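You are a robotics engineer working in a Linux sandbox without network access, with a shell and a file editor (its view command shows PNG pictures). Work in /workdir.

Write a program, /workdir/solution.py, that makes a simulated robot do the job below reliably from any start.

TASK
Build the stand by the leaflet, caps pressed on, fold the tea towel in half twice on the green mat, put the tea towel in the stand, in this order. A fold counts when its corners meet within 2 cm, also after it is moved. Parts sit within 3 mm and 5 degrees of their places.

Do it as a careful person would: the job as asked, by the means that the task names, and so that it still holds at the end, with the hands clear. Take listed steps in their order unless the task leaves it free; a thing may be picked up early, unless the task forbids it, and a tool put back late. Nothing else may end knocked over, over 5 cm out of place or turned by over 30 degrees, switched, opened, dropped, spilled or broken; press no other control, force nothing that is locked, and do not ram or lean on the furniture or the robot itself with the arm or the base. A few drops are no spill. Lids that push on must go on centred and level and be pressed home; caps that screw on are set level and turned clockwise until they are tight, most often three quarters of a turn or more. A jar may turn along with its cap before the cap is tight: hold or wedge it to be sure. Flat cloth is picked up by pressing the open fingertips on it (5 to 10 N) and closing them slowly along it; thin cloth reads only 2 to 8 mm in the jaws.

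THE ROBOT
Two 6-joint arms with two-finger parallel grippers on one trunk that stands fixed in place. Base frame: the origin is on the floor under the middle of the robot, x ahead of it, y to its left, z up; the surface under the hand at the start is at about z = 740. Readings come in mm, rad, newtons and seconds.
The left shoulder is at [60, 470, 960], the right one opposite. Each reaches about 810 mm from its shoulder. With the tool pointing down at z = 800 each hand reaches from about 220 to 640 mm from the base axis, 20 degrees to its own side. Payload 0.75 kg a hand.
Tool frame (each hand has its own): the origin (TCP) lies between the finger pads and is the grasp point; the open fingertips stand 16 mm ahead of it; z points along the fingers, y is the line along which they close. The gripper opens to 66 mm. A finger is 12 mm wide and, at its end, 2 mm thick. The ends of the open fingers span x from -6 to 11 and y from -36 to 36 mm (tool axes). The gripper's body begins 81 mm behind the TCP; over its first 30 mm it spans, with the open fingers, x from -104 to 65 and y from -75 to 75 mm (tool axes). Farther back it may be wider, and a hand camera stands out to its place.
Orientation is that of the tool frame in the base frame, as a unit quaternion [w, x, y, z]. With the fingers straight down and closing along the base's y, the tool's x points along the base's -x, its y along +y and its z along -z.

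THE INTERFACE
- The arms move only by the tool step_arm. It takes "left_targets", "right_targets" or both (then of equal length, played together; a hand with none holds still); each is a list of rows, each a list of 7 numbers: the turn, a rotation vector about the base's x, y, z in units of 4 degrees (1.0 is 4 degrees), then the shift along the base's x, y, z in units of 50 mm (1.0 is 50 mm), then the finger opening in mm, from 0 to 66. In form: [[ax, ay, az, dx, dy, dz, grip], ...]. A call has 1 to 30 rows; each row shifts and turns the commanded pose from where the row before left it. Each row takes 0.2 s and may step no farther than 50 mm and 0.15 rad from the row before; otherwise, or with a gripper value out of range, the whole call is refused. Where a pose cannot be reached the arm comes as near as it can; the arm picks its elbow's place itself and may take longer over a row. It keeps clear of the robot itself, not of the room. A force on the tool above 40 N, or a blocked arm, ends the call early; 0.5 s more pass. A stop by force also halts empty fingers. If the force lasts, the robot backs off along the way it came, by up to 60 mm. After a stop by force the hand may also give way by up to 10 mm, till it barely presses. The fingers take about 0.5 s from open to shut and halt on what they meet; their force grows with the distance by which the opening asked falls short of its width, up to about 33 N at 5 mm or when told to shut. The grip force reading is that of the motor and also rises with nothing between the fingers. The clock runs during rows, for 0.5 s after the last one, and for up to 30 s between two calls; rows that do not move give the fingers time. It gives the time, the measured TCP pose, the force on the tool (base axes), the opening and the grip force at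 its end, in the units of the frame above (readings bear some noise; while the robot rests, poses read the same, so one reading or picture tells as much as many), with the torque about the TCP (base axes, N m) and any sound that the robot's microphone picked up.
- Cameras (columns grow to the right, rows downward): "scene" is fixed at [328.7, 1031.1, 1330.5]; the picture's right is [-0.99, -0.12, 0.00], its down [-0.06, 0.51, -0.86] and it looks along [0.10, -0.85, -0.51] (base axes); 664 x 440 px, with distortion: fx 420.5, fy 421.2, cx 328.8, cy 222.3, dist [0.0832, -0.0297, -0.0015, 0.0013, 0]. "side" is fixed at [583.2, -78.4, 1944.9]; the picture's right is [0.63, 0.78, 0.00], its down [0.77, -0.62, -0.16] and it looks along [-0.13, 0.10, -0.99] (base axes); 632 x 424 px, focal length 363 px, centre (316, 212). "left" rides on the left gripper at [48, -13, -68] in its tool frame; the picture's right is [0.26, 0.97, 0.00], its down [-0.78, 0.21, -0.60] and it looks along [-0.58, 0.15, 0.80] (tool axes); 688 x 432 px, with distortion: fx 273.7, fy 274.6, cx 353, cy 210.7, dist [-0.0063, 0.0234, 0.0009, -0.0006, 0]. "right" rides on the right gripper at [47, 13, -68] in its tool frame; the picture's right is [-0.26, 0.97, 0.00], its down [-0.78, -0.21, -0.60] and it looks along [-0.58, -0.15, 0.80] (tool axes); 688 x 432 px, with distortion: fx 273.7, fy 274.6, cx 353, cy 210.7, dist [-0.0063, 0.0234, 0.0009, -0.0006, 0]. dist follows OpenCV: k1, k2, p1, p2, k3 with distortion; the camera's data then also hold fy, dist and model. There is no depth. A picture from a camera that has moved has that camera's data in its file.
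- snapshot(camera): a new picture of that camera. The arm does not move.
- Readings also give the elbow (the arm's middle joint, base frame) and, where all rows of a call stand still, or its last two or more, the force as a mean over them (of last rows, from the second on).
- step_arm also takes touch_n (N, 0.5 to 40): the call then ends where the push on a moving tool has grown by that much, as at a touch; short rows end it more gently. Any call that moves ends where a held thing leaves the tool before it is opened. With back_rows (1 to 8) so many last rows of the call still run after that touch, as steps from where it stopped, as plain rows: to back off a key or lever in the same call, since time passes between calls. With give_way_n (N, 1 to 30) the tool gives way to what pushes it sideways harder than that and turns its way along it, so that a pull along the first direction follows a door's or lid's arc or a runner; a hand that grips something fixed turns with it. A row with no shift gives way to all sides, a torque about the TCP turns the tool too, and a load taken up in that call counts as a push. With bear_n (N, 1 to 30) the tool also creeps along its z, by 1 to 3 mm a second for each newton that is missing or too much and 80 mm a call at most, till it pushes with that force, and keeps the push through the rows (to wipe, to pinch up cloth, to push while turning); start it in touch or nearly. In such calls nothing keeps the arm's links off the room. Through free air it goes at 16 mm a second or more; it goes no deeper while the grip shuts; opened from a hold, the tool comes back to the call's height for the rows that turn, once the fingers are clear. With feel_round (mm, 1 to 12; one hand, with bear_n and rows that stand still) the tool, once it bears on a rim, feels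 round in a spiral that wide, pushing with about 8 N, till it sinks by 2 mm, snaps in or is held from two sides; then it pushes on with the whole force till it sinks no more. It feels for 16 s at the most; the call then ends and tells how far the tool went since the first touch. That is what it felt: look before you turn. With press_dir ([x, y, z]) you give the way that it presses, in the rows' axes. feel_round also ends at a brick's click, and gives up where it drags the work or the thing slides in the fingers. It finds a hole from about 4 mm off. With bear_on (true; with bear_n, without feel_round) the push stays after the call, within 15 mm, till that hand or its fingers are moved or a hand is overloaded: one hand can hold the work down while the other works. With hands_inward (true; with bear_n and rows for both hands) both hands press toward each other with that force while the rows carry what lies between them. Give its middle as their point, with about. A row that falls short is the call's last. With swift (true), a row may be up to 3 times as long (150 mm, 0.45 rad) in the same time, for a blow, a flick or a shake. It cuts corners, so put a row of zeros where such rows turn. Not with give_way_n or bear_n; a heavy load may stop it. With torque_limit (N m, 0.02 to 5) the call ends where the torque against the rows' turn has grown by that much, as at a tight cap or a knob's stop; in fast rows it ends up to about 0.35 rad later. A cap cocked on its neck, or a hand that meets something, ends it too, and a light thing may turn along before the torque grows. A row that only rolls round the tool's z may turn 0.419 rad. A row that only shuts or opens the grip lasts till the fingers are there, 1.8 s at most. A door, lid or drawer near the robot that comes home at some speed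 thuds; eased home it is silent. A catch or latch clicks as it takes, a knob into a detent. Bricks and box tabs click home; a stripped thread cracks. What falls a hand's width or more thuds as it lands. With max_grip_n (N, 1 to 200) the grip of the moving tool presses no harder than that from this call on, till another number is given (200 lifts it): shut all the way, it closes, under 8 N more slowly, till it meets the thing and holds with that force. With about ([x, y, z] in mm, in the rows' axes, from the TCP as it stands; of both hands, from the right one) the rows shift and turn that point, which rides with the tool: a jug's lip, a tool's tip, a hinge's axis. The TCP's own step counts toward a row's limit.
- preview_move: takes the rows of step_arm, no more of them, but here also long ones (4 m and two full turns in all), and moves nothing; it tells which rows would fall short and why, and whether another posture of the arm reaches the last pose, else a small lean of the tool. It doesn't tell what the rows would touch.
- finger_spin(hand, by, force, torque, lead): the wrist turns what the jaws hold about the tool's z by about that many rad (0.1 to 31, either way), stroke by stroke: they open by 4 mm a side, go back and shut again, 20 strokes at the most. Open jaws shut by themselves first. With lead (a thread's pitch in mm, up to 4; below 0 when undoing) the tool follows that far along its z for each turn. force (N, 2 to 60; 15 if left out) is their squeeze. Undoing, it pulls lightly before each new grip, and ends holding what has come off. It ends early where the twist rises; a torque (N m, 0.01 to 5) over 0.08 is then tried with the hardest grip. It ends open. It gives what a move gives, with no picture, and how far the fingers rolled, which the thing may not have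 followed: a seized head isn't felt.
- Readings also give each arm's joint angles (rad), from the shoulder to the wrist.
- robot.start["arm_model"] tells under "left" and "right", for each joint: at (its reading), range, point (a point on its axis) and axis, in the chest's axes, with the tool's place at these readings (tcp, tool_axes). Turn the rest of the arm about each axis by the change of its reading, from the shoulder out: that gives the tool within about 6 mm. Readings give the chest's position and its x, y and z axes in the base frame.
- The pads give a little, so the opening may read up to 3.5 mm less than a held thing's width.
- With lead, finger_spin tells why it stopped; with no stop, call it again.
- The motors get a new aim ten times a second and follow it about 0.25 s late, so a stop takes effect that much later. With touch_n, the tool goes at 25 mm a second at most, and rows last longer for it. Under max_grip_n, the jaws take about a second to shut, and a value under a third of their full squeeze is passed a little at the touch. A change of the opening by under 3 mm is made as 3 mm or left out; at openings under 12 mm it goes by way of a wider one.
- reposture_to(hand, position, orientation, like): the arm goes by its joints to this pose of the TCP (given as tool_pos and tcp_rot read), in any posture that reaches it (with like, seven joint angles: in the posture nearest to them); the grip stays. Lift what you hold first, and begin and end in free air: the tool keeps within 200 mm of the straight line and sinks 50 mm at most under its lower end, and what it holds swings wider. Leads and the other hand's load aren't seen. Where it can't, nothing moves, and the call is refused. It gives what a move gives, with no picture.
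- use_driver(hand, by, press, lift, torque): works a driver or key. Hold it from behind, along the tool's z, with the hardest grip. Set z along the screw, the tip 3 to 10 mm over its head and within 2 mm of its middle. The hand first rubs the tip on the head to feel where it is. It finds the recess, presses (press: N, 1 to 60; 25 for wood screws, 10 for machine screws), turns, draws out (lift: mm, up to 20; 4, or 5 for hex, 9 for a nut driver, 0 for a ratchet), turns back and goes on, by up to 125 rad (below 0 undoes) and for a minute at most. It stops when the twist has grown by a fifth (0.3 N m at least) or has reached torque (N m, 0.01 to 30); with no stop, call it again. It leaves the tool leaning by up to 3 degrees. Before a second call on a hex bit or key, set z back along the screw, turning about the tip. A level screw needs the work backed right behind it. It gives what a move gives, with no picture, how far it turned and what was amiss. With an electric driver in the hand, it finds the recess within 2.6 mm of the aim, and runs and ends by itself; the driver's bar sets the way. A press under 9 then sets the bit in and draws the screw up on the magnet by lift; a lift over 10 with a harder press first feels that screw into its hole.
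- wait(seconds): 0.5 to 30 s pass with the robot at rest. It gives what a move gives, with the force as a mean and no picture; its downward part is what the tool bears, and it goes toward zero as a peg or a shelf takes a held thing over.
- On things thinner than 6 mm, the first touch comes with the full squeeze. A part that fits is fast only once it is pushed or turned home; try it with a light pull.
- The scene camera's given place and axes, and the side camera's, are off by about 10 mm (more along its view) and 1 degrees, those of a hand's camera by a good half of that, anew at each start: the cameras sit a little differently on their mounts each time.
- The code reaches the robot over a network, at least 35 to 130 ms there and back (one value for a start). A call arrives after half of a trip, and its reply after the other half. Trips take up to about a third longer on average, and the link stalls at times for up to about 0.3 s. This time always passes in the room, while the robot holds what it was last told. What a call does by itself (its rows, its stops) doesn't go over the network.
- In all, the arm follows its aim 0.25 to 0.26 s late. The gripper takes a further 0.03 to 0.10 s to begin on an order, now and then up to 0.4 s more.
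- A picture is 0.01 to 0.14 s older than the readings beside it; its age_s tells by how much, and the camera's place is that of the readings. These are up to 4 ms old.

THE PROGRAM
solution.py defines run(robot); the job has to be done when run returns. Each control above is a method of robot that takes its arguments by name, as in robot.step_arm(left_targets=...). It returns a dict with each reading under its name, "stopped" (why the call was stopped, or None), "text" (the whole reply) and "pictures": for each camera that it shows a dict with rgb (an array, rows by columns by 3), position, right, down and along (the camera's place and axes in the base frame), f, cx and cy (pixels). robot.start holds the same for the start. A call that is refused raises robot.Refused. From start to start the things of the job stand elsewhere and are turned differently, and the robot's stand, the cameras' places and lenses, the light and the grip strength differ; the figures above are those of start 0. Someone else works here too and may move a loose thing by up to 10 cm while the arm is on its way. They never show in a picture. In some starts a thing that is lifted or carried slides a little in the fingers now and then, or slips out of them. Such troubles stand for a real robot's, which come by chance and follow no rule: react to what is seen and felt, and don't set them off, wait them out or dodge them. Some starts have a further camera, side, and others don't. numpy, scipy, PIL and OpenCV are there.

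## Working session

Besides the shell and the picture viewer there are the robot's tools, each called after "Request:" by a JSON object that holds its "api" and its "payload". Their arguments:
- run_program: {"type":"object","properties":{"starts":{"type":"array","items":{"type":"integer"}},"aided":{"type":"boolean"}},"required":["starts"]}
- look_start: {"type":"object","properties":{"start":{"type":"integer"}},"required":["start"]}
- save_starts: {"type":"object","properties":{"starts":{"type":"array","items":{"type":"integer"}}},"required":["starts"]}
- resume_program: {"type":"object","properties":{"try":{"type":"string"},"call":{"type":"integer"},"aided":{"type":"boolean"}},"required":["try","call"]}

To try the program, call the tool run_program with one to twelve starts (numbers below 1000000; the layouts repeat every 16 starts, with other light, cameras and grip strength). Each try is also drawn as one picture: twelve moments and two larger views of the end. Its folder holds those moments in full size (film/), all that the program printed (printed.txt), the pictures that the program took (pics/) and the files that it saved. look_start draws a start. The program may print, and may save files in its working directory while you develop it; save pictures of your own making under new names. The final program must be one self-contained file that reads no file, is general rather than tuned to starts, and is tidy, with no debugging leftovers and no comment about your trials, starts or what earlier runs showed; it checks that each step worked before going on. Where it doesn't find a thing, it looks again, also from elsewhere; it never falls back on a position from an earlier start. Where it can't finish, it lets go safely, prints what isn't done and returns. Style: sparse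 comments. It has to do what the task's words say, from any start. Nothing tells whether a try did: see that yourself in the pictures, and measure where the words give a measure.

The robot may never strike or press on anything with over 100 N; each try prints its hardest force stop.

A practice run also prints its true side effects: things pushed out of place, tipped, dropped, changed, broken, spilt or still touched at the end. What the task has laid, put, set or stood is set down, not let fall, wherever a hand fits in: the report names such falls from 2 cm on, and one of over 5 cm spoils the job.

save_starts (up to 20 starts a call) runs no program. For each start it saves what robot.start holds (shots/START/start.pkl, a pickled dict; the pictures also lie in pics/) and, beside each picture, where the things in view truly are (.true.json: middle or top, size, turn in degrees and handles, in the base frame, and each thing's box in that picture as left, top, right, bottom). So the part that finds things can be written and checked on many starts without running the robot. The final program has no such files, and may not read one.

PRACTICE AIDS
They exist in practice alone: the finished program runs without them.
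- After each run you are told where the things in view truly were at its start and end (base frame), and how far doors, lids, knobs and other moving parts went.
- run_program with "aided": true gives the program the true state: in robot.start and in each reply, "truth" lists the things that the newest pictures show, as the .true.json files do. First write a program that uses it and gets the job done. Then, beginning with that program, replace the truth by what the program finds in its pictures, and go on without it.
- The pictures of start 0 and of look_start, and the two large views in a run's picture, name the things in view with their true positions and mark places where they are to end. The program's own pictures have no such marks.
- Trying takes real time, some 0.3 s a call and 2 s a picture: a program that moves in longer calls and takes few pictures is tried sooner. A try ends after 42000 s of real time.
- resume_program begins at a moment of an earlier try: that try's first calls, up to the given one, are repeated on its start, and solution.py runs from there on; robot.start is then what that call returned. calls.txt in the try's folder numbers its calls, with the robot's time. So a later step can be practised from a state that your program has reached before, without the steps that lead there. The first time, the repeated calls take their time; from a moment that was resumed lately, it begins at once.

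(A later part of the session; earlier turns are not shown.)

Request:
{"api": "resume_program", "payload": {"try": "044_start12", "call": 144, "aided": true}}

```text
start 12: the program ran to its end; ended at 287 s after 42 calls; force stops 0; side effects: none; picture: runs/048_start12/film.png
truly, at the start (base frame, mm): stand middle [481.0, -457.0, 779.0], turned -79.0 degrees; long slat middle [315.0, 302.0, 745.0], turned 96.0 degrees; long slat middle [391.0, 348.0, 754.0], turned -82.0 degrees; long slat middle [434.0, 354.0, 754.0], turned -82.0 degrees; long slat middle [476.0, 360.0, 754.0], turned -82.0 degrees; short slat middle [513.0, 406.0, 754.0], turned -82.0 degrees; short slat middle [555.0, 412.0, 754.0], turned -82.0 degrees; short slat middle [597.0, 418.0, 754.0], turned -82.0 degrees; short slat middle [680.0, 393.0, 751.0], turned -69.0 degrees; price board middle [481.0, -457.0, 778.0], turned -79.0 degrees; dowel cap middle [575.0, 238.0, 758.0], turned -51.0 degrees; dowel cap middle [651.0, 239.0, 758.0], turned 46.0 degrees; tea towel middle [481.0, -37.0, 741.0], its own corners [[408.0, 201.0, 757.0], [288.0, -178.0, 741.0], [550.0, -270.0, 741.0], [668.0, 111.0, 741.0]], 100% lying open; green mat top [485.0, -70.0, 740.0], turned -90.0 degrees; stand top [481.0, -457.0, 752.0], turned -79.0 degrees; slat board middle [497.0, 363.0, 744.0], turned -82.0 degrees
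truly, at the end (base frame, mm): stand middle [481.0, -457.0, 779.0], turned -79.0 degrees; long slat middle [315.0, 302.0, 745.0], turned 96.0 degrees; long slat middle [403.0, 385.0, 754.0], turned -86.0 degrees; long slat middle [446.0, 388.0, 754.0], turned -86.0 degrees; long slat middle [489.0, 391.0, 754.0], turned -86.0 degrees; short slat middle [528.0, 434.0, 754.0], turned -86.0 degrees; short slat middle [571.0, 438.0, 754.0], turned -86.0 degrees; short slat middle [614.0, 441.0, 754.0], turned -86.0 degrees; short slat middle [691.0, 408.0, 751.0], turned -77.0 degrees; price board middle [514.0, -644.0, 766.0], turned -169.0 degrees; dowel cap middle [579.0, 263.0, 758.0], turned -55.0 degrees; dowel cap middle [655.0, 259.0, 758.0], turned 42.0 degrees; tea towel middle [427.0, 47.0, 748.0], its own corners [[498.0, -19.0, 762.0], [493.0, -38.0, 741.0], [501.0, -36.0, 742.0], [505.0, -34.0, 759.0]], 27% lying open; green mat top [485.0, -70.0, 740.0], turned -90.0 degrees; stand top [481.0, -457.0, 752.0], turned -79.0 degrees; slat board middle [510.0, 393.0, 744.0], turned -86.0 degrees
```

Request:
{"api": "resume_program", "payload": {"try": "044_start12", "call": 144, "aided": true}}

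```text
start 12: the program ran to its end; ended at 289 s after 43 calls; force stops 0; side effects: none; picture: runs/049_start12/film.png
truly, at the start (base frame, mm): stand middle [481.0, -457.0, 779.0], turned -79.0 degrees; long slat middle [315.0, 302.0, 745.0], turned 96.0 degrees; long slat middle [391.0, 348.0, 754.0], turned -82.0 degrees; long slat middle [434.0, 354.0, 754.0], turned -82.0 degrees; long slat middle [476.0, 360.0, 754.0], turned -82.0 degrees; short slat middle [513.0, 406.0, 754.0], turned -82.0 degrees; short slat middle [555.0, 412.0, 754.0], turned -82.0 degrees; short slat middle [597.0, 418.0, 754.0], turned -82.0 degrees; short slat middle [680.0, 393.0, 751.0], turned -69.0 degrees; price board middle [481.0, -457.0, 778.0], turned -79.0 degrees; dowel cap middle [575.0, 238.0, 758.0], turned -51.0 degrees; dowel cap middle [651.0, 239.0, 758.0], turned 46.0 degrees; tea towel middle [481.0, -37.0, 741.0], its own corners [[408.0, 201.0, 757.0], [288.0, -178.0, 741.0], [550.0, -270.0, 741.0], [668.0, 111.0, 741.0]], 100% lying open; green mat top [485.0, -70.0, 740.0], turned -90.0 degrees; stand top [481.0, -457.0, 752.0], turned -79.0 degrees; slat board middle [497.0, 363.0, 744.0], turned -82.0 degrees
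truly, at the end (base frame, mm): stand middle [481.0, -457.0, 779.0], turned -79.0 degrees; long slat middle [315.0, 302.0, 745.0], turned 96.0 degrees; long slat middle [391.0, 348.0, 754.0], turned -82.0 degrees; long slat middle [434.0, 354.0, 754.0], turned -82.0 degrees; long slat middle [476.0, 360.0, 754.0], turned -82.0 degrees; short slat middle [513.0, 406.0, 754.0], turned -82.0 degrees; short slat middle [555.0, 412.0, 754.0], turned -82.0 degrees; short slat middle [597.0, 418.0, 754.0], turned -82.0 degrees; short slat middle [680.0, 393.0, 751.0], turned -69.0 degrees; price board middle [514.0, -644.0, 766.0], turned -169.0 degrees; dowel cap middle [575.0, 238.0, 758.0], turned -51.0 degrees; dowel cap middle [651.0, 239.0, 758.0], turned 46.0 degrees; tea towel middle [419.0, 50.0, 748.0], its own corners [[490.0, -9.0, 761.0], [480.0, -43.0, 741.0], [485.0, -42.0, 742.0], [482.0, -42.0, 746.0]], 27% lying open; green mat top [485.0, -70.0, 740.0], turned -90.0 degrees; stand top [481.0, -457.0, 752.0], turned -79.0 degrees; slat board middle [497.0, 363.0, 744.0], turned -82.0 degrees
```

Request:
{"api": "resume_program", "payload": {"try": "044_start12", "call": 144, "aided": true}}

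```text
start 12: the program ran to its end; ended at 290 s after 45 calls; force stops 0; side effects: none; picture: runs/050_start12/film.png
truly, at the start (base frame, mm): stand middle [481.0, -457.0, 779.0], turned -79.0 degrees; long slat middle [315.0, 302.0, 745.0], turned 96.0 degrees; long slat middle [391.0, 348.0, 754.0], turned -82.0 degrees; long slat middle [434.0, 354.0, 754.0], turned -82.0 degrees; long slat middle [476.0, 360.0, 754.0], turned -82.0 degrees; short slat middle [513.0, 406.0, 754.0], turned -82.0 degrees; short slat middle [555.0, 412.0, 754.0], turned -82.0 degrees; short slat middle [597.0, 418.0, 754.0], turned -82.0 degrees; short slat middle [680.0, 393.0, 751.0], turned -69.0 degrees; price board middle [481.0, -457.0, 778.0], turned -79.0 degrees; dowel cap middle [575.0, 238.0, 758.0], turned -51.0 degrees; dowel cap middle [651.0, 239.0, 758.0], turned 46.0 degrees; tea towel middle [481.0, -37.0, 741.0], its own corners [[408.0, 201.0, 757.0], [288.0, -178.0, 741.0], [550.0, -270.0, 741.0], [668.0, 111.0, 741.0]], 100% lying open; green mat top [485.0, -70.0, 740.0], turned -90.0 degrees; stand top [481.0, -457.0, 752.0], turned -79.0 degrees; slat board middle [497.0, 363.0, 744.0], turned -82.0 degrees
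truly, at the end (base frame, mm): stand middle [481.0, -457.0, 779.0], turned -79.0 degrees; long slat middle [315.0, 302.0, 745.0], turned 96.0 degrees; long slat middle [391.0, 348.0, 754.0], turned -82.0 degrees; long slat middle [434.0, 354.0, 754.0], turned -82.0 degrees; long slat middle [476.0, 360.0, 754.0], turned -82.0 degrees; short slat middle [513.0, 406.0, 754.0], turned -82.0 degrees; short slat middle [555.0, 412.0, 754.0], turned -82.0 degrees; short slat middle [597.0, 418.0, 754.0], turned -82.0 degrees; short slat middle [680.0, 393.0, 751.0], turned -69.0 degrees; price board middle [514.0, -644.0, 766.0], turned -169.0 degrees; dowel cap middle [575.0, 238.0, 758.0], turned -51.0 degrees; dowel cap middle [651.0, 239.0, 758.0], turned 46.0 degrees; tea towel middle [415.0, 45.0, 748.0], its own corners [[481.0, -40.0, 767.0], [469.0, -48.0, 741.0], [474.0, -49.0, 742.0], [482.0, -51.0, 757.0]], 28% lying open; green mat top [485.0, -70.0, 740.0], turned -90.0 degrees; stand top [481.0, -457.0, 752.0], turned -79.0 degrees; slat board middle [497.0, 363.0, 744.0], turned -82.0 degrees
```

```bash
cd /workdir/dev && ./lg.sh "SCOOP|pinned|scooped|laid|fold2" 048 049 050 && python3 t28.py scooped,over,laid,fold2 048_start12 049_start12 050_start12
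```

```text
== 048_start12
SCOOP left 0.0 6.7 [-5.1  6.9 12.8] [-41.82  -6.     1.51]
PEEK 17 scooped [[458,151,743],[457,-212,741],[462,-210,742],[456,155,753]] gaps [-2,4,10] [5,2,1]
   pinned [-40.57  36.45   9.85] [-3.1  3.3  9.9] [ -5.01 -15.55]
PEEK 34 laid [[490,7,752],[490,-40,741],[498,-38,742],[494,13,761]] gaps [4,6,9] [8,2,1] second [0,47,11] [-4,51,19] worst 57
PEEK 42 fold2 [[498,-19,762],[493,-38,741],[501,-36,742],[505,-34,759]] gaps [7,-15,-3] [8,2,1] second [5,19,21] [4,2,17] worst 29
== 049_start12
SCOOP left 0.0 4.6 [-5.2  5.9 13.2] [-41.84  -4.94   1.95]
PEEK 16 scooped [[456,145,742],[456,-214,741],[461,-213,742],[453,147,765]] gaps [-3,2,23] [5,1,1]
   pinned [-41.76  53.83  10.95] [ 5.3 -4.5  2. ] [ -6.44 -16.94]
PEEK 35 laid [[484,1,752],[478,-42,741],[482,-41,748],[476,8,774]] gaps [-8,7,22] [4,1,7] second [6,43,11] [-6,49,26] worst 60
PEEK 43 fold2 [[490,-9,761],[480,-43,741],[485,-42,742],[482,-42,746]] gaps [-8,-33,-15] [5,1,1] second [10,34,20] [-3,0,4] worst 41
== 050_start12
SCOOP left 0.0 2.5 [-4.7  6.4 15.5] [-29.26  -6.23   1.89]
PEEK 18 scooped [[452,167,763],[456,-214,741],[461,-213,742],[459,162,764]] gaps [7,-5,1] [5,1,1]
   pinned [-27.56  36.44   6.11] [-0.4  0.3  3.8] [ -5.05 -15.25]
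PEEK 37 laid [[480,-6,771],[466,-53,741],[470,-54,742],[484,-17,767]] gaps [4,-11,-4] [4,-1,1] second [14,47,30] [14,37,25] worst 57
PEEK 45 fold2 [[481,-40,767],[469,-48,741],[474,-49,742],[482,-51,757]] gaps [1,-11,-10] [5,-1,1] second [12,8,26] [8,-2,15] worst 30
```

View /workdir/view/a.png

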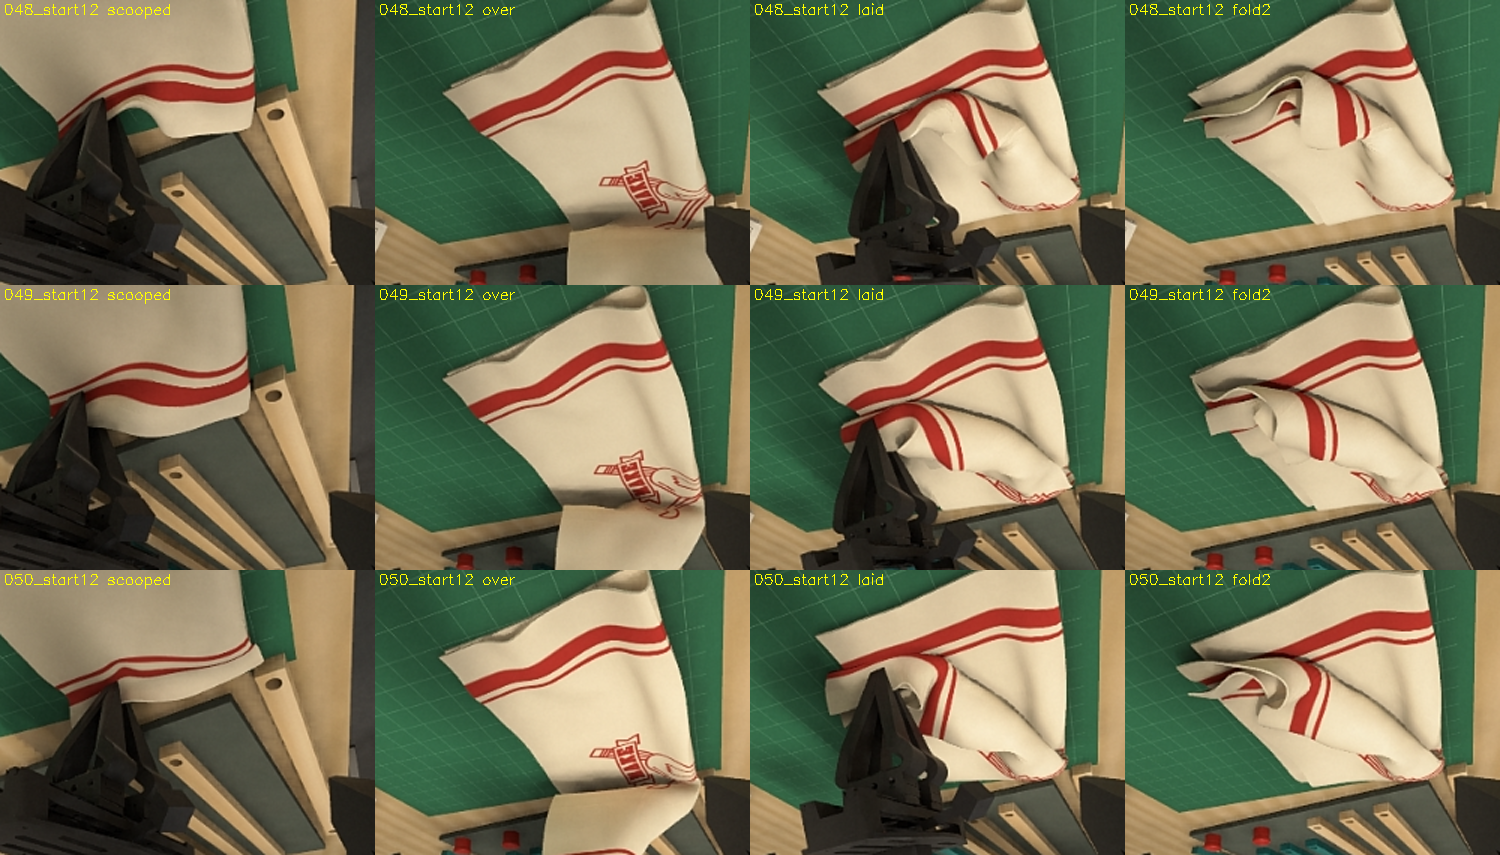

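```bash
cd /workdir
sed -i 's/^VARIANTS.*/VARIANTS = {51: dict(scoop2=36, hem2=30), 52: dict(scoop2=28, hem2=22), 53: dict(scoop2=36, hem2=30)}/' dev/e29.py && python3 dev/build.py dev/devtools.py dev/e29.py
```

```text
(no output)
```

Request:
{"api": "resume_program", "payload": {"try": "044_start12", "call": 144, "aided": true}}

```text
start 12: the program ran to its end; ended at 287 s after 41 calls; force stops 0; side effects: none; picture: runs/051_start12/film.png
truly, at the start (base frame, mm): stand middle [481.0, -457.0, 779.0], turned -79.0 degrees; long slat middle [315.0, 302.0, 745.0], turned 96.0 degrees; long slat middle [391.0, 348.0, 754.0], turned -82.0 degrees; long slat middle [434.0, 354.0, 754.0], turned -82.0 degrees; long slat middle [476.0, 360.0, 754.0], turned -82.0 degrees; short slat middle [513.0, 406.0, 754.0], turned -82.0 degrees; short slat middle [555.0, 412.0, 754.0], turned -82.0 degrees; short slat middle [597.0, 418.0, 754.0], turned -82.0 degrees; short slat middle [680.0, 393.0, 751.0], turned -69.0 degrees; price board middle [481.0, -457.0, 778.0], turned -79.0 degrees; dowel cap middle [575.0, 238.0, 758.0], turned -51.0 degrees; dowel cap middle [651.0, 239.0, 758.0], turned 46.0 degrees; tea towel middle [481.0, -37.0, 741.0], its own corners [[408.0, 201.0, 757.0], [288.0, -178.0, 741.0], [550.0, -270.0, 741.0], [668.0, 111.0, 741.0]], 100% lying open; green mat top [485.0, -70.0, 740.0], turned -90.0 degrees; stand top [481.0, -457.0, 752.0], turned -79.0 degrees; slat board middle [497.0, 363.0, 744.0], turned -82.0 degrees
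truly, at the end (base frame, mm): stand middle [481.0, -457.0, 779.0], turned -79.0 degrees; long slat middle [315.0, 302.0, 745.0], turned 96.0 degrees; long slat middle [391.0, 348.0, 754.0], turned -82.0 degrees; long slat middle [434.0, 354.0, 754.0], turned -82.0 degrees; long slat middle [476.0, 360.0, 754.0], turned -82.0 degrees; short slat middle [513.0, 406.0, 754.0], turned -82.0 degrees; short slat middle [555.0, 412.0, 754.0], turned -82.0 degrees; short slat middle [597.0, 418.0, 754.0], turned -82.0 degrees; short slat middle [680.0, 393.0, 751.0], turned -69.0 degrees; price board middle [514.0, -644.0, 766.0], turned -169.0 degrees; dowel cap middle [575.0, 238.0, 758.0], turned -51.0 degrees; dowel cap middle [651.0, 239.0, 758.0], turned 46.0 degrees; tea towel middle [411.0, 45.0, 747.0], its own corners [[471.0, -38.0, 751.0], [471.0, -45.0, 741.0], [476.0, -45.0, 742.0], [432.0, -10.0, 743.0]], 27% lying open; green mat top [485.0, -70.0, 740.0], turned -90.0 degrees; stand top [481.0, -457.0, 752.0], turned -79.0 degrees; slat board middle [497.0, 363.0, 744.0], turned -82.0 degrees
```

Request:
{"api": "resume_program", "payload": {"try": "044_start12", "call": 144, "aided": true}}

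```text
start 12: the program ran to its end; ended at 286 s after 41 calls; force stops 0; side effects: none; picture: runs/052_start12/film.png
truly, at the start (base frame, mm): stand middle [481.0, -457.0, 779.0], turned -79.0 degrees; long slat middle [315.0, 302.0, 745.0], turned 96.0 degrees; long slat middle [391.0, 348.0, 754.0], turned -82.0 degrees; long slat middle [434.0, 354.0, 754.0], turned -82.0 degrees; long slat middle [476.0, 360.0, 754.0], turned -82.0 degrees; short slat middle [513.0, 406.0, 754.0], turned -82.0 degrees; short slat middle [555.0, 412.0, 754.0], turned -82.0 degrees; short slat middle [597.0, 418.0, 754.0], turned -82.0 degrees; short slat middle [680.0, 393.0, 751.0], turned -69.0 degrees; price board middle [481.0, -457.0, 778.0], turned -79.0 degrees; dowel cap middle [575.0, 238.0, 758.0], turned -51.0 degrees; dowel cap middle [651.0, 239.0, 758.0], turned 46.0 degrees; tea towel middle [481.0, -37.0, 741.0], its own corners [[408.0, 201.0, 757.0], [288.0, -178.0, 741.0], [550.0, -270.0, 741.0], [668.0, 111.0, 741.0]], 100% lying open; green mat top [485.0, -70.0, 740.0], turned -90.0 degrees; stand top [481.0, -457.0, 752.0], turned -79.0 degrees; slat board middle [497.0, 363.0, 744.0], turned -82.0 degrees
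truly, at the end (base frame, mm): stand middle [481.0, -457.0, 779.0], turned -79.0 degrees; long slat middle [315.0, 302.0, 745.0], turned 96.0 degrees; long slat middle [380.0, 459.0, 754.0], turned -79.0 degrees; long slat middle [434.0, 354.0, 754.0], turned -82.0 degrees; long slat middle [476.0, 360.0, 754.0], turned -82.0 degrees; short slat middle [513.0, 406.0, 754.0], turned -82.0 degrees; short slat middle [555.0, 412.0, 754.0], turned -82.0 degrees; short slat middle [597.0, 418.0, 754.0], turned -82.0 degrees; short slat middle [680.0, 393.0, 751.0], turned -69.0 degrees; price board middle [514.0, -644.0, 766.0], turned -169.0 degrees; dowel cap middle [575.0, 238.0, 758.0], turned -51.0 degrees; dowel cap middle [651.0, 239.0, 758.0], turned 46.0 degrees; tea towel middle [391.0, 51.0, 746.0], its own corners [[446.0, -34.0, 746.0], [449.0, -42.0, 741.0], [455.0, -41.0, 742.0], [465.0, -44.0, 744.0]], 28% lying open; green mat top [485.0, -70.0, 740.0], turned -90.0 degrees; stand top [481.0, -457.0, 752.0], turned -79.0 degrees; slat board middle [497.0, 363.0, 744.0], turned -82.0 degrees
```

Request:
{"api": "resume_program", "payload": {"try": "045_start9", "call": 150, "aided": true}}

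```text
start 9: the program ran to its end; ended at 286 s after 43 calls; force stops 0; side effects: none; picture: runs/053_start9/film.png
truly, at the start (base frame, mm): stand middle [501.0, -383.0, 779.0], turned -77.0 degrees; long slat middle [338.0, 394.0, 754.0], turned -93.0 degrees; long slat middle [381.0, 392.0, 754.0], turned -93.0 degrees; long slat middle [423.0, 390.0, 754.0], turned -93.0 degrees; long slat middle [466.0, 388.0, 754.0], turned -93.0 degrees; short slat middle [511.0, 426.0, 754.0], turned -93.0 degrees; short slat middle [754.0, 363.0, 745.0], turned 103.0 degrees; short slat middle [596.0, 421.0, 754.0], turned -93.0 degrees; short slat middle [639.0, 419.0, 754.0], turned -93.0 degrees; price board middle [501.0, -383.0, 778.0], turned -77.0 degrees; dowel cap middle [548.0, 357.0, 758.0], turned 177.0 degrees; dowel cap middle [642.0, 241.0, 758.0], turned -170.0 degrees; tea towel middle [525.0, -4.0, 741.0], its own corners [[364.0, 190.0, 741.0], [401.0, -208.0, 741.0], [677.0, -194.0, 741.0], [640.0, 206.0, 741.0]], 100% lying open; green mat top [485.0, -20.0, 740.0], turned -90.0 degrees; stand top [501.0, -383.0, 752.0], turned -77.0 degrees; slat board middle [488.0, 387.0, 744.0], turned -93.0 degrees
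truly, at the end (base frame, mm): stand middle [501.0, -383.0, 779.0], turned -77.0 degrees; long slat middle [338.0, 394.0, 754.0], turned -93.0 degrees; long slat middle [381.0, 392.0, 754.0], turned -93.0 degrees; long slat middle [423.0, 390.0, 754.0], turned -93.0 degrees; long slat middle [466.0, 388.0, 754.0], turned -93.0 degrees; short slat middle [511.0, 426.0, 754.0], turned -93.0 degrees; short slat middle [754.0, 363.0, 745.0], turned 103.0 degrees; short slat middle [596.0, 421.0, 754.0], turned -93.0 degrees; short slat middle [639.0, 419.0, 754.0], turned -93.0 degrees; price board middle [543.0, -570.0, 766.0], turned -168.0 degrees; dowel cap middle [548.0, 357.0, 758.0], turned 177.0 degrees; dowel cap middle [642.0, 241.0, 758.0], turned -170.0 degrees; tea towel middle [421.0, 40.0, 750.0], its own corners [[486.0, -46.0, 749.0], [478.0, -48.0, 741.0], [483.0, -49.0, 742.0], [440.0, -57.0, 741.0]], 26% lying open; green mat top [485.0, -20.0, 740.0], turned -90.0 degrees; stand top [501.0, -383.0, 752.0], turned -77.0 degrees; slat board middle [488.0, 387.0, 744.0], turned -93.0 degrees
```

```bash
cd /workdir/dev && ./lg.sh "SCOOP|pinned|scooped|laid|fold2" 051 052 053 && python3 t28.py scooped,laid,opened,fold2 051_start12 052_start12 053_start9
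```

```text
== 051_start12
SCOOP left 0.0 2.7 [-5.   6.5 16.7] [-30.37  -4.68   1.98]
PEEK 16 scooped [[433,173,766],[456,-215,741],[460,-214,742],[442,162,772]] gaps [9,-11,6] [4,1,1]
   pinned [-24.03   2.54   5.92] [-4.   3.9  5.8] [ -2.53 -12.23]
PEEK 33 laid [[454,-43,775],[468,-52,741],[473,-52,742],[429,-16,742]] gaps [-25,27,-33] [5,0,1] second [-14,9,34] [-44,36,0] worst 57
PEEK 41 fold2 [[471,-38,751],[471,-45,741],[476,-45,742],[432,-10,743]] gaps [-39,28,-8] [5,0,1] second [0,7,10] [-44,35,1] worst 56
== 052_start12
SCOOP left 0.0 7.2 [-4.6  6.  15.3] [-21.48  -6.59   3.08]
PEEK 16 scooped [[449,177,744],[456,-215,741],[460,-214,742],[459,174,747]] gaps [10,-3,3] [4,1,1]
   pinned [-19.1    7.81   9.02] [ 5.9 -5.9  1.4] [ -1.6  -10.32]
PEEK 33 laid [[444,-36,754],[447,-44,741],[453,-43,743],[460,-43,759]] gaps [16,-7,5] [6,1,2] second [-3,8,13] [7,0,16] worst 22
PEEK 41 fold2 [[446,-34,746],[449,-42,741],[455,-41,742],[465,-44,744]] gaps [19,-10,-2] [6,1,1] second [-3,8,5] [10,-3,2] worst 22
== 053_start9
SCOOP left 0.0 2.4 [-5.3  6.8 17. ] [-27.56  -5.71   1.65]
PEEK 16 scooped [[465,211,741],[465,-179,741],[468,-180,743],[455,210,755]] gaps [-10,-1,14] [3,-1,2]
   pinned [-26.39   5.55   9.43] [-5.4  5.1  9.8] [ -2.36 -12.17]
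PEEK 35 laid [[465,-12,778],[477,-48,741],[481,-49,742],[461,-27,751]] gaps [-4,-15,-27] [4,-1,1] second [-12,36,37] [-20,22,9] worst 54
PEEK 43 fold2 [[486,-46,749],[478,-48,741],[483,-49,742],[440,-57,741]] gaps [-46,-11,-8] [5,-1,1] second [8,2,8] [-43,-8,-1] worst 48
```

View /workdir/view/a.png

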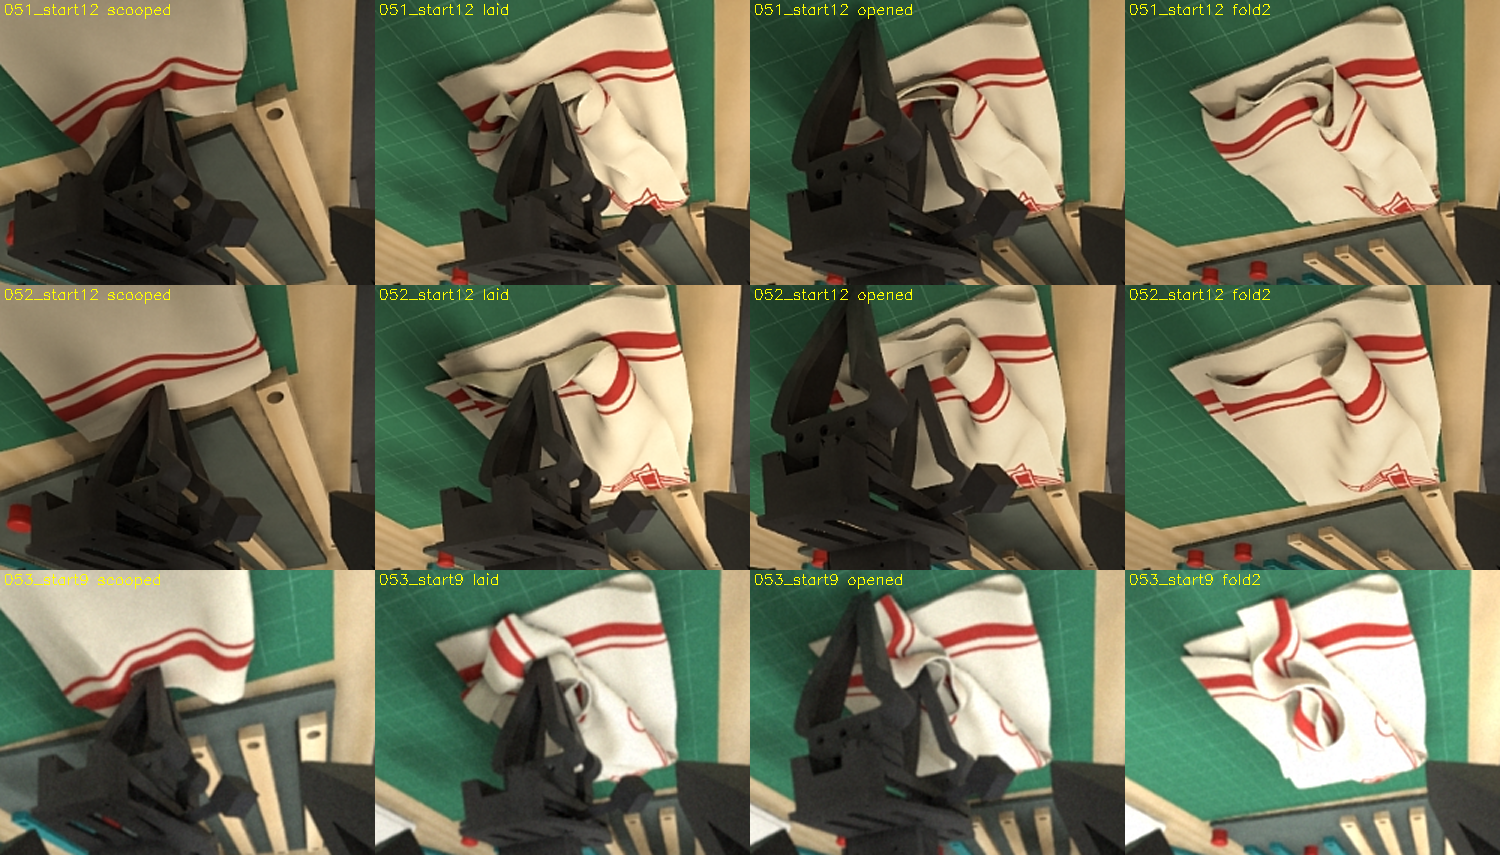

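```bash
cd /workdir
cd dev && cat > t29.py <<'EOF'
from lib import *
ims=[];lab=[]
for s in range(16):
    st=start(s); p=st['pictures'].get('side') or st['pictures']['scene']
    T=truth_things(s); mat=[t for t in T if t['name']=='green mat'][0]['top']
    stand=[t for t in T if t['name']=='stand' and 'top' in t][0]
    C=camera_pose(p); y,x=np.meshgrid(np.arange(350,-650,-2.5),np.arange(mat[0]+330,mat[0]-260,-2.5))
    P=apply(inverse(C),np.stack([x,y,0*x+740],-1).reshape(-1,3))
    K=np.array([[p['f'],0,p['cx']],[0,p.get('fy',p['f']),p['cy']],[0,0,1]])
    uv=cv2.projectPoints(P,np.zeros(3),np.zeros(3),K,np.array(p.get('dist',[0]*5),float))[0].reshape(*x.shape,2).astype(np.float32)
    im=cv2.remap(p['rgb'],uv[...,0],uv[...,1],cv2.INTER_LINEAR)
    for d in (170,200,230): im[int((330-d)/2.5),::4]=(255,0,255)
    im[:,140][::4]=(255,255,0)
    ims.append(im); lab.append(f'{s} {"side" if "side" in st["pictures"] else "scene"} {mat[:2]}')
    print(s,mat[:2],stand['top'][:2],stand.get('yaw'))
grid(ims,cols=4,labels=lab)
EOF
python3 t29.py
```

```text
0 [485.0, 30.0] [499.0, -344.0] -98.0
1 [435.0, -70.0] [416.0, -447.0] -88.0
2 [485.0, -70.0] [503.0, -452.0] -92.0
3 [435.0, 30.0] [405.0, -316.0] -94.0
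4 [435.0, 30.0] [430.0, -313.0] -94.0
5 [485.0, -120.0] [500.0, -488.0] -97.0
6 [435.0, 30.0] [431.0, -323.0] -76.0
7 [435.0, -120.0] [449.0, -460.0] -70.0
8 [435.0, -20.0] [429.0, -386.0] -69.0
9 [485.0, -20.0] [501.0, -383.0] -77.0
10 [435.0, -20.0] [441.0, -409.0] -89.0
11 [435.0, 30.0] [446.0, -311.0] -92.0
12 [485.0, -70.0] [481.0, -457.0] -79.0
13 [435.0, 30.0] [410.0, -343.0] -89.0
14 [435.0, -20.0] [426.0, -362.0] -79.0
15 [485.0, 30.0] [499.0, -368.0] -113.0
```

View /workdir/view/a.png

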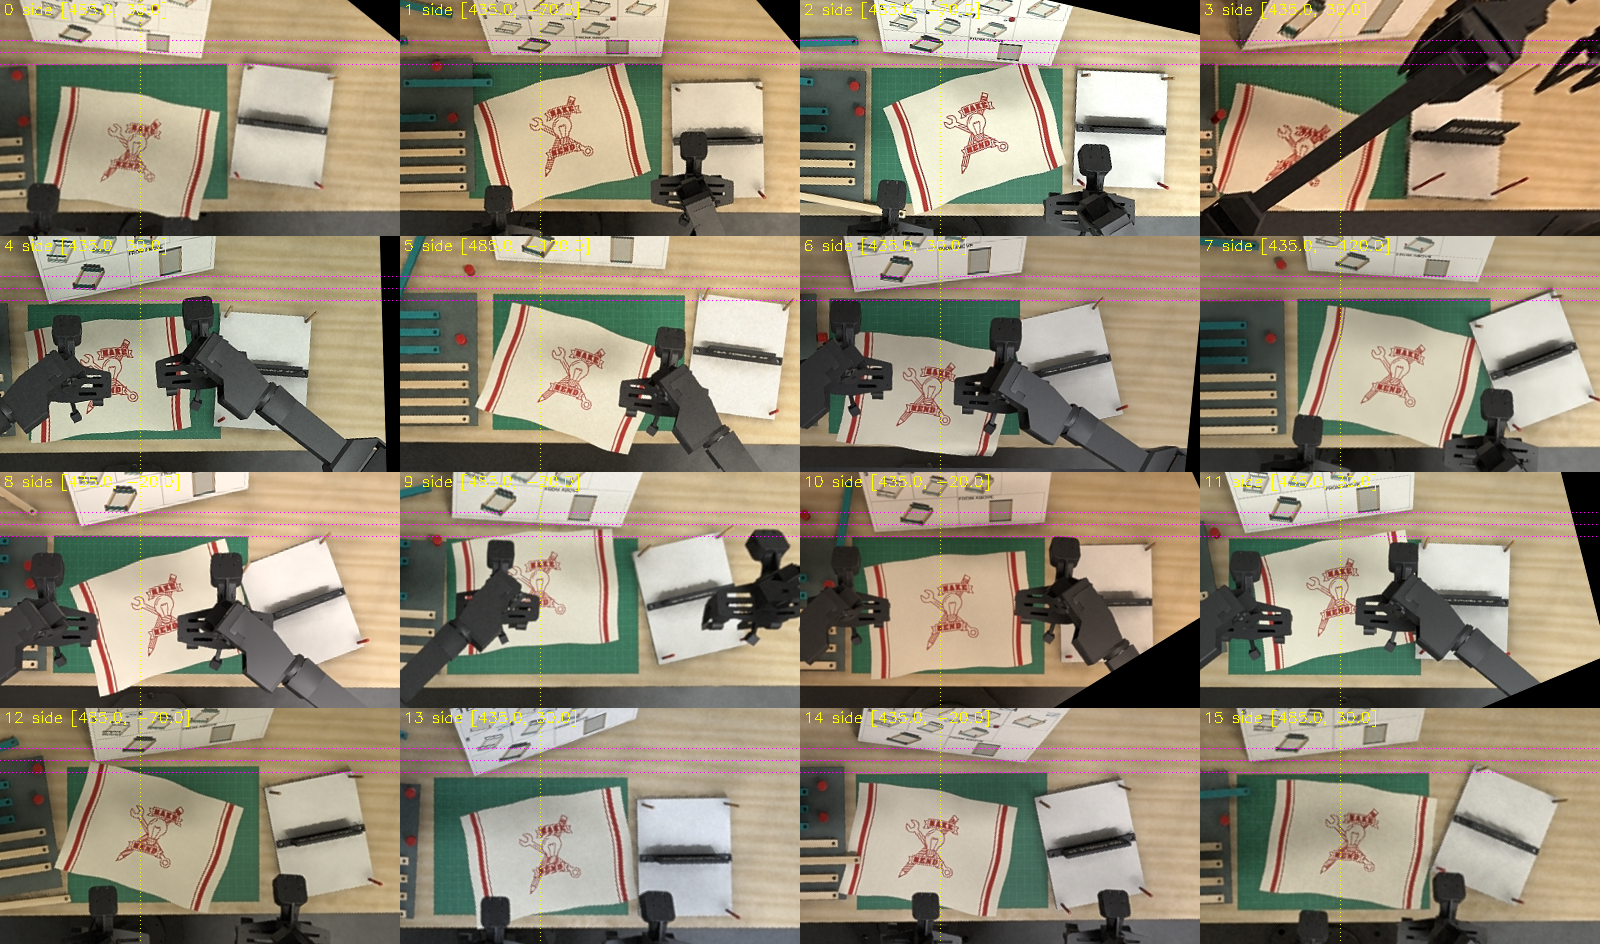

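```bash
cd /workdir && cp src/h_towel.py dev/h_towel_053.py && python3 - <<'EOF'
s=open('src/h_towel.py').read()
i=s.index("    def measure_end(self")
s=s[:i]+'''    def slide(self, start, end):
        """Presses the open fingertips on the towel and takes it along from one level pose to another."""
        arm = self.left if start[1, 3] + end[1, 3] > 0 else self.right
        turn = wrap(bearing(end[:, 0]) - bearing(start[:, 0]))
        heading = arm.natural_heading((start + end)[:3, 3] / 2) - turn / 2
        stops = [(blend(start, end, share)[:3, 3], heading + share * turn) for share in np.linspace(0, 1, 5)]
        pitch = max(least_pitch(arm, spot, heading) for spot, heading in stops)
        poses = [tip_pose(spot, heading, pitch) for spot, heading in stops]
        self.travel(arm, raised(poses[0], 45), raised(poses[0], 14), opening=OPEN)
        self.settle(arm, within=2)
        self.move(arm, raised(poses[0], -3), speed=30)
        self.move_together({arm: [raised(pose, -3) for pose in poses[1:]]}, speed=60, pressing=True)
        self.move(arm, raised(arm.pose, 15), leaned(arm, raised(arm.goal, 70)), speed=80)
        return arm

    def measure_end(self, arm, guess, side):
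        """The end of the folded towel near guess, with x pointing out of it, going by its corner on that side."""
        spot = apply(guess, [-15, 20 * side, 0])
        shot = self.look(arm, spot, arm.natural_heading(spot), 250, 13, 12, 'end')
        corner, share = self.cloth([shot]).corner(guess @ frame([0, side * HALF_WIDTH, 0]), side, (110, 70), 45)
        say('END', arm.name, corner[:3, 3], float(deg(bearing(corner[:, 0]))), float(share)); peek(self, 'end')  #dev
        if share < 0.4:
            raise Trouble('an end of the towel is not where it was')
        return corner @ frame([0, -side * HALF_WIDTH, 0])

    def scoop(self, hands, inward, opening, layers):
        """Gathers all layers at an edge: one finger pins them and the other sweeps in along the mat.

        hands is {arm: (spot on the edge, heading, pitch)}.
        """
        tilt = spin(np.cross(inward, UP) * np.arctan2(layers, opening))

        def poses(width, height, back=0.0):
            return {arm: [frame(spot + (opening - 6) * inward + (layers - 1 + height) * UP - back * toward(heading), tilt)
                          @ tip_pose(-width / 2 * inward, heading, pitch)] for arm, (spot, heading, pitch) in hands.items()}

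        for arm in hands:
            self.travel(arm, *poses(opening, 60, 30)[arm], opening=opening)
        self.move_together(poses(opening, 9), speed=60)
        self.settle(*hands, within=2)
        self.move_together(poses(opening, -P['depth']), speed=30)
        say('   on end', *[tips(arm) - poses(opening, 0)[arm][0] [:3] @ [0, 0, TIP, 1] for arm in hands]); peek(self, 'onend')  #dev
        self.follow(poses(0, -P['depth']), speed=12, pressing=True, grips=dict.fromkeys(hands, 0))
        self.send({arm: [arm.aim] * 2 for arm in hands})
        say('SCOOP', *[np.r_[arm.opening, arm.force, tips(arm) - poses(0, 0)[arm][0][:3] @ [0, 0, TIP, 1]] for arm in hands]); peek(self, 'scooped')  #dev
        self.move_together(poses(0, 15), speed=60)
        for arm in hands:
            if arm.opening < 1:
                raise Trouble(f'the {arm.name} hand missed the towel')

    def fold_across(self, edge):
        """Both hands take the left end, swing it toward the robot and lay it on the other end."""
        strip = edge @ frame([-HALF_WIDTH, 0, 0])
        turned = frame([self.mat[0, 3] - 8, self.lane(), CLOTH], rz(rad(40)))
        self.rest(self.slide(strip @ frame([20, 0, 0]), turned @ frame([20, 0, 0])))
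        peek(self, 'turned')  #dev
        end = self.measure_end(self.left, turned @ frame([0, TOWEL[1], 0], rz(np.pi / 2)), -1) @ HALF_TURN
        span, pitch, hem = 2 * (HALF_WIDTH - P['aside2']), rad(P['pitch2']), P['hem2']

        def both(at, *stops):
            """Each stop: where the held end is from at, its height, and how far the fingers point back."""
            return {arm: [over(arm, apply(at, [x - hem, arm.side * span / 2, height]), bearing(at[:, 0]) - arm.side * np.pi / 2,
                               pitch, -arm.side * rad(roll)) for x, height, roll in stops] for arm in self.arms}

        self.scoop({arm: (apply(end, [0, arm.side * span / 2, 0]), bearing(end[:, 0]) - arm.side * np.pi / 2, pitch)
                    for arm in self.arms}, end[:3, 0], P['scoop2'], 2)
        far = frame([self.mat[0, 3] + 50, max(self.lane() - 30, -40), CLOTH])
        self.move_together(both(end, (75, 100, 0), (120, 200, 0)), speed=100)
        peek(self, 'lifted')  #dev
        self.move_together(both(far, (0, 290, 0)), speed=100)
        peek(self, 'swung')  #dev
        self.move_together(both(far, (-100, 230, 0), (-185, 175, 0), (-110, 150, 0)), speed=80)
        for stops in ((-100, 145, 0),), ((-60, 80, 0), (-35, 45, 0)):
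            self.move_together(both(far, *stops), speed=80)
            view = self.cloth([self.shoot(arm, 'far') for arm in self.arms])
            corner, share = view.corner(far @ frame([0, HALF_WIDTH, 0]), 1, (100, 25), 45, 24)
            c = peek(self, 'far'); say('FAR', corner[:3, 3], float(deg(bearing(corner[:, 0]))), float(share))  #dev
            if share > 0.45:
                far = corner @ frame([0, -HALF_WIDTH, 0])
        self.move_together(both(far, (-4, 20, P['roll2']), (0, 10, P['roll2'])), speed=60)
        self.settle(*self.arms, within=2, tries=3)
        self.move_together(both(far, (0, 0, P['roll2'])), speed=30)
        say('   pinned', *[apply(inverse(far), tips(arm)) for arm in self.arms]); peek(self, 'laid')  #dev
        self.move_together(both(far, (P['open2'] / 2, 0, P['roll2'])), speed=20, pressing=True, grips=dict.fromkeys(self.arms, P['open2']))
        self.send({arm: [arm.aim] * 3 for arm in self.arms})
        peek(self, 'opened')  #dev
        self.move_together({arm: [raised(arm.pose, 15), shifted(arm.goal, -110 * arm.goal[:3, 2])] for arm in self.arms}, speed=80)
        for arm in self.arms:
            self.rest(arm)
        peek(self, 'fold2')  #dev
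        return far
'''
s=s.replace(s[s.index("P = dict("):s.index("PINCH = 48")],"P = dict(aside=12, ahead=18, roll=15, depth=7.5, scoop2=36, hem2=28, roll2=8, aside2=12, pitch2=35, open2=60)  #dev\n")
open('src/h_towel.py','w').write(s)
EOF
sed -i 's/^VARIANTS.*/VARIANTS = {}/' dev/e29.py && sed -i "s/        say('FOLD2 done'/        job.look(job.right, apply(end, [-80, 0, 0]), 0.5, 300, 13, 25, 'folded'); job.rest(job.right)\n        say('FOLD2 done'/" dev/e29.py && python3 dev/build.py dev/devtools.py dev/e29.py
```

```text
(no output)
```

Request:
{"api": "resume_program", "payload": {"try": "045_start9", "call": 150, "aided": true}}

```text
start 9: the program ran to its end; ended at 252 s after 17 calls; force stops 0; side effects: none; picture: runs/054_start9/film.png
truly, at the start (base frame, mm): stand middle [501.0, -383.0, 779.0], turned -77.0 degrees; long slat middle [338.0, 394.0, 754.0], turned -93.0 degrees; long slat middle [381.0, 392.0, 754.0], turned -93.0 degrees; long slat middle [423.0, 390.0, 754.0], turned -93.0 degrees; long slat middle [466.0, 388.0, 754.0], turned -93.0 degrees; short slat middle [511.0, 426.0, 754.0], turned -93.0 degrees; short slat middle [754.0, 363.0, 745.0], turned 103.0 degrees; short slat middle [596.0, 421.0, 754.0], turned -93.0 degrees; short slat middle [639.0, 419.0, 754.0], turned -93.0 degrees; price board middle [501.0, -383.0, 778.0], turned -77.0 degrees; dowel cap middle [548.0, 357.0, 758.0], turned 177.0 degrees; dowel cap middle [642.0, 241.0, 758.0], turned -170.0 degrees; tea towel middle [525.0, -4.0, 741.0], its own corners [[364.0, 190.0, 741.0], [401.0, -208.0, 741.0], [677.0, -194.0, 741.0], [640.0, 206.0, 741.0]], 100% lying open; green mat top [485.0, -20.0, 740.0], turned -90.0 degrees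; stand top [501.0, -383.0, 752.0], turned -77.0 degrees; slat board middle [488.0, 387.0, 744.0], turned -93.0 degrees
truly, at the end (base frame, mm): stand middle [501.0, -383.0, 779.0], turned -77.0 degrees; long slat middle [338.0, 394.0, 754.0], turned -93.0 degrees; long slat middle [381.0, 392.0, 754.0], turned -93.0 degrees; long slat middle [423.0, 390.0, 754.0], turned -93.0 degrees; long slat middle [466.0, 388.0, 754.0], turned -93.0 degrees; short slat middle [511.0, 426.0, 754.0], turned -93.0 degrees; short slat middle [754.0, 363.0, 745.0], turned 103.0 degrees; short slat middle [596.0, 421.0, 754.0], turned -93.0 degrees; short slat middle [639.0, 419.0, 754.0], turned -93.0 degrees; price board middle [543.0, -570.0, 766.0], turned -168.0 degrees; dowel cap middle [548.0, 357.0, 758.0], turned 177.0 degrees; dowel cap middle [642.0, 241.0, 758.0], turned -170.0 degrees; tea towel middle [443.0, 19.0, 743.0], its own corners [[488.0, 226.0, 741.0], [504.0, -172.0, 741.0], [507.0, -173.0, 743.0], [486.0, 219.0, 743.0]], 50% lying open; green mat top [485.0, -20.0, 740.0], turned -90.0 degrees; stand top [501.0, -383.0, 752.0], turned -77.0 degrees; slat board middle [488.0, 387.0, 744.0], turned -93.0 degrees
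```

```bash
cd /workdir/dev && ./lg.sh "PEEK|END|SCOOP|pinned|FAR|on end" 054 && python3 - <<'EOF'
from lib import *
P,L=peeks('054_start9')
grid([cv2.resize(p[130:370,200:500],None,fx=1.3,fy=1.3,interpolation=cv2.INTER_CUBIC) for p in P[1:]],cols=4,labels=L[1:])
EOF
```

```text
== 054_start9
PEEK 4 start [[483,217,741],[465,-183,741],[467,-184,743],[479,209,743]] gaps [-4,-8,2] [2,-1,2]
PEEK 14 turned [[488,226,741],[504,-172,741],[507,-173,743],[486,219,743]] gaps [-2,-7,2] [3,-1,2]
END left [378.01 221.45 741.  ] 142.0 0.09
PEEK 17 end [[488,226,741],[504,-172,741],[507,-173,743],[486,219,743]] gaps [-2,-7,2] [3,-1,2]
    raise Trouble('an end of the towel is not where it was')
<run_path>.Trouble: an end of the towel is not where it was
```

```bash
cd /workdir/dev && python3 - <<'EOF'
from lib import *
P,L=peeks('054_start9')
import glob
F=sorted(glob.glob('/workdir/runs/054_start9/film/*')); print(F)
for e in records('054_start9','step'):
    for n,aim,read,f,m,mf,sl in e[2]:
        a=Arm(n,start(9)); print(e[1],n,a.fk(aim)[:3,3],a.fk(read)[:3,3],deg(heading_of(a.fk(read))).round(),f)
grid([cv2.resize(p[130:370,200:500],None,fx=1.5,fy=1.5,interpolation=cv2.INTER_CUBIC) for p in P[:2]]+[shots('054_start9',tint=False)[-1].rgb],cols=3)
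EOF
```

```text
['/workdir/runs/054_start9/film/00_222s.png', '/workdir/runs/054_start9/film/01_222s.png', '/workdir/runs/054_start9/film/02_229s.png', '/workdir/runs/054_start9/film/03_229s.png', '/workdir/runs/054_start9/film/04_243s.png', '/workdir/runs/054_start9/film/05_243s.png', '/workdir/runs/054_start9/film/06_249s.png', '/workdir/runs/054_start9/film/07_249s.png', '/workdir/runs/054_start9/film/08_252s.png', '/workdir/runs/054_start9/film/09_252s.png', '/workdir/runs/054_start9/film/10_252s.png', '/workdir/runs/054_start9/film/11_252s.png']
5 left [425.27   7.91 774.88] [426.6  12.1 768.6] -68.0 [ 1.  -0.8  1.8]
6 left [428.1    3.45 792.32] [425.4  12.3 767. ] -68.0 [ 3.  -3.8 -3. ]
7 left [428.71   2.74 795.69] [425.1  12.  770.1] -68.0 [ 2.7 -3.2 -2.7]
8 left [429.88   1.69 796.28] [426.1  10.  773.2] -68.0 [ 1.9 -2.1 -2.2]
9 left [427.16   6.94 776.74] [426.7  11.3 770.3] -68.0 [0.3 0.  1.6]
10 left [426.64   6.13 759.95] [426.8  11.9 758.9] -68.0 [-4.1  6.4  8.4]
11 left [496.75   9.58 764.2 ] [486.7   5.5 760.4] -27.0 [-6.1  4.2  7.4]
12 left [500.46   9.   855.61] [491.2  15.1 822.2] -26.0 [-0.3  0.1 -2.4]
13 left [341.37 477.11 983.15] [341.8 474.3 978.1] 3.0 [ 4.  -1.2  0.9]
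15 left [371.87 154.36 922.23] [370.2 160.8 914.8] -58.0 [-4.2  3.4 -0.9]
```

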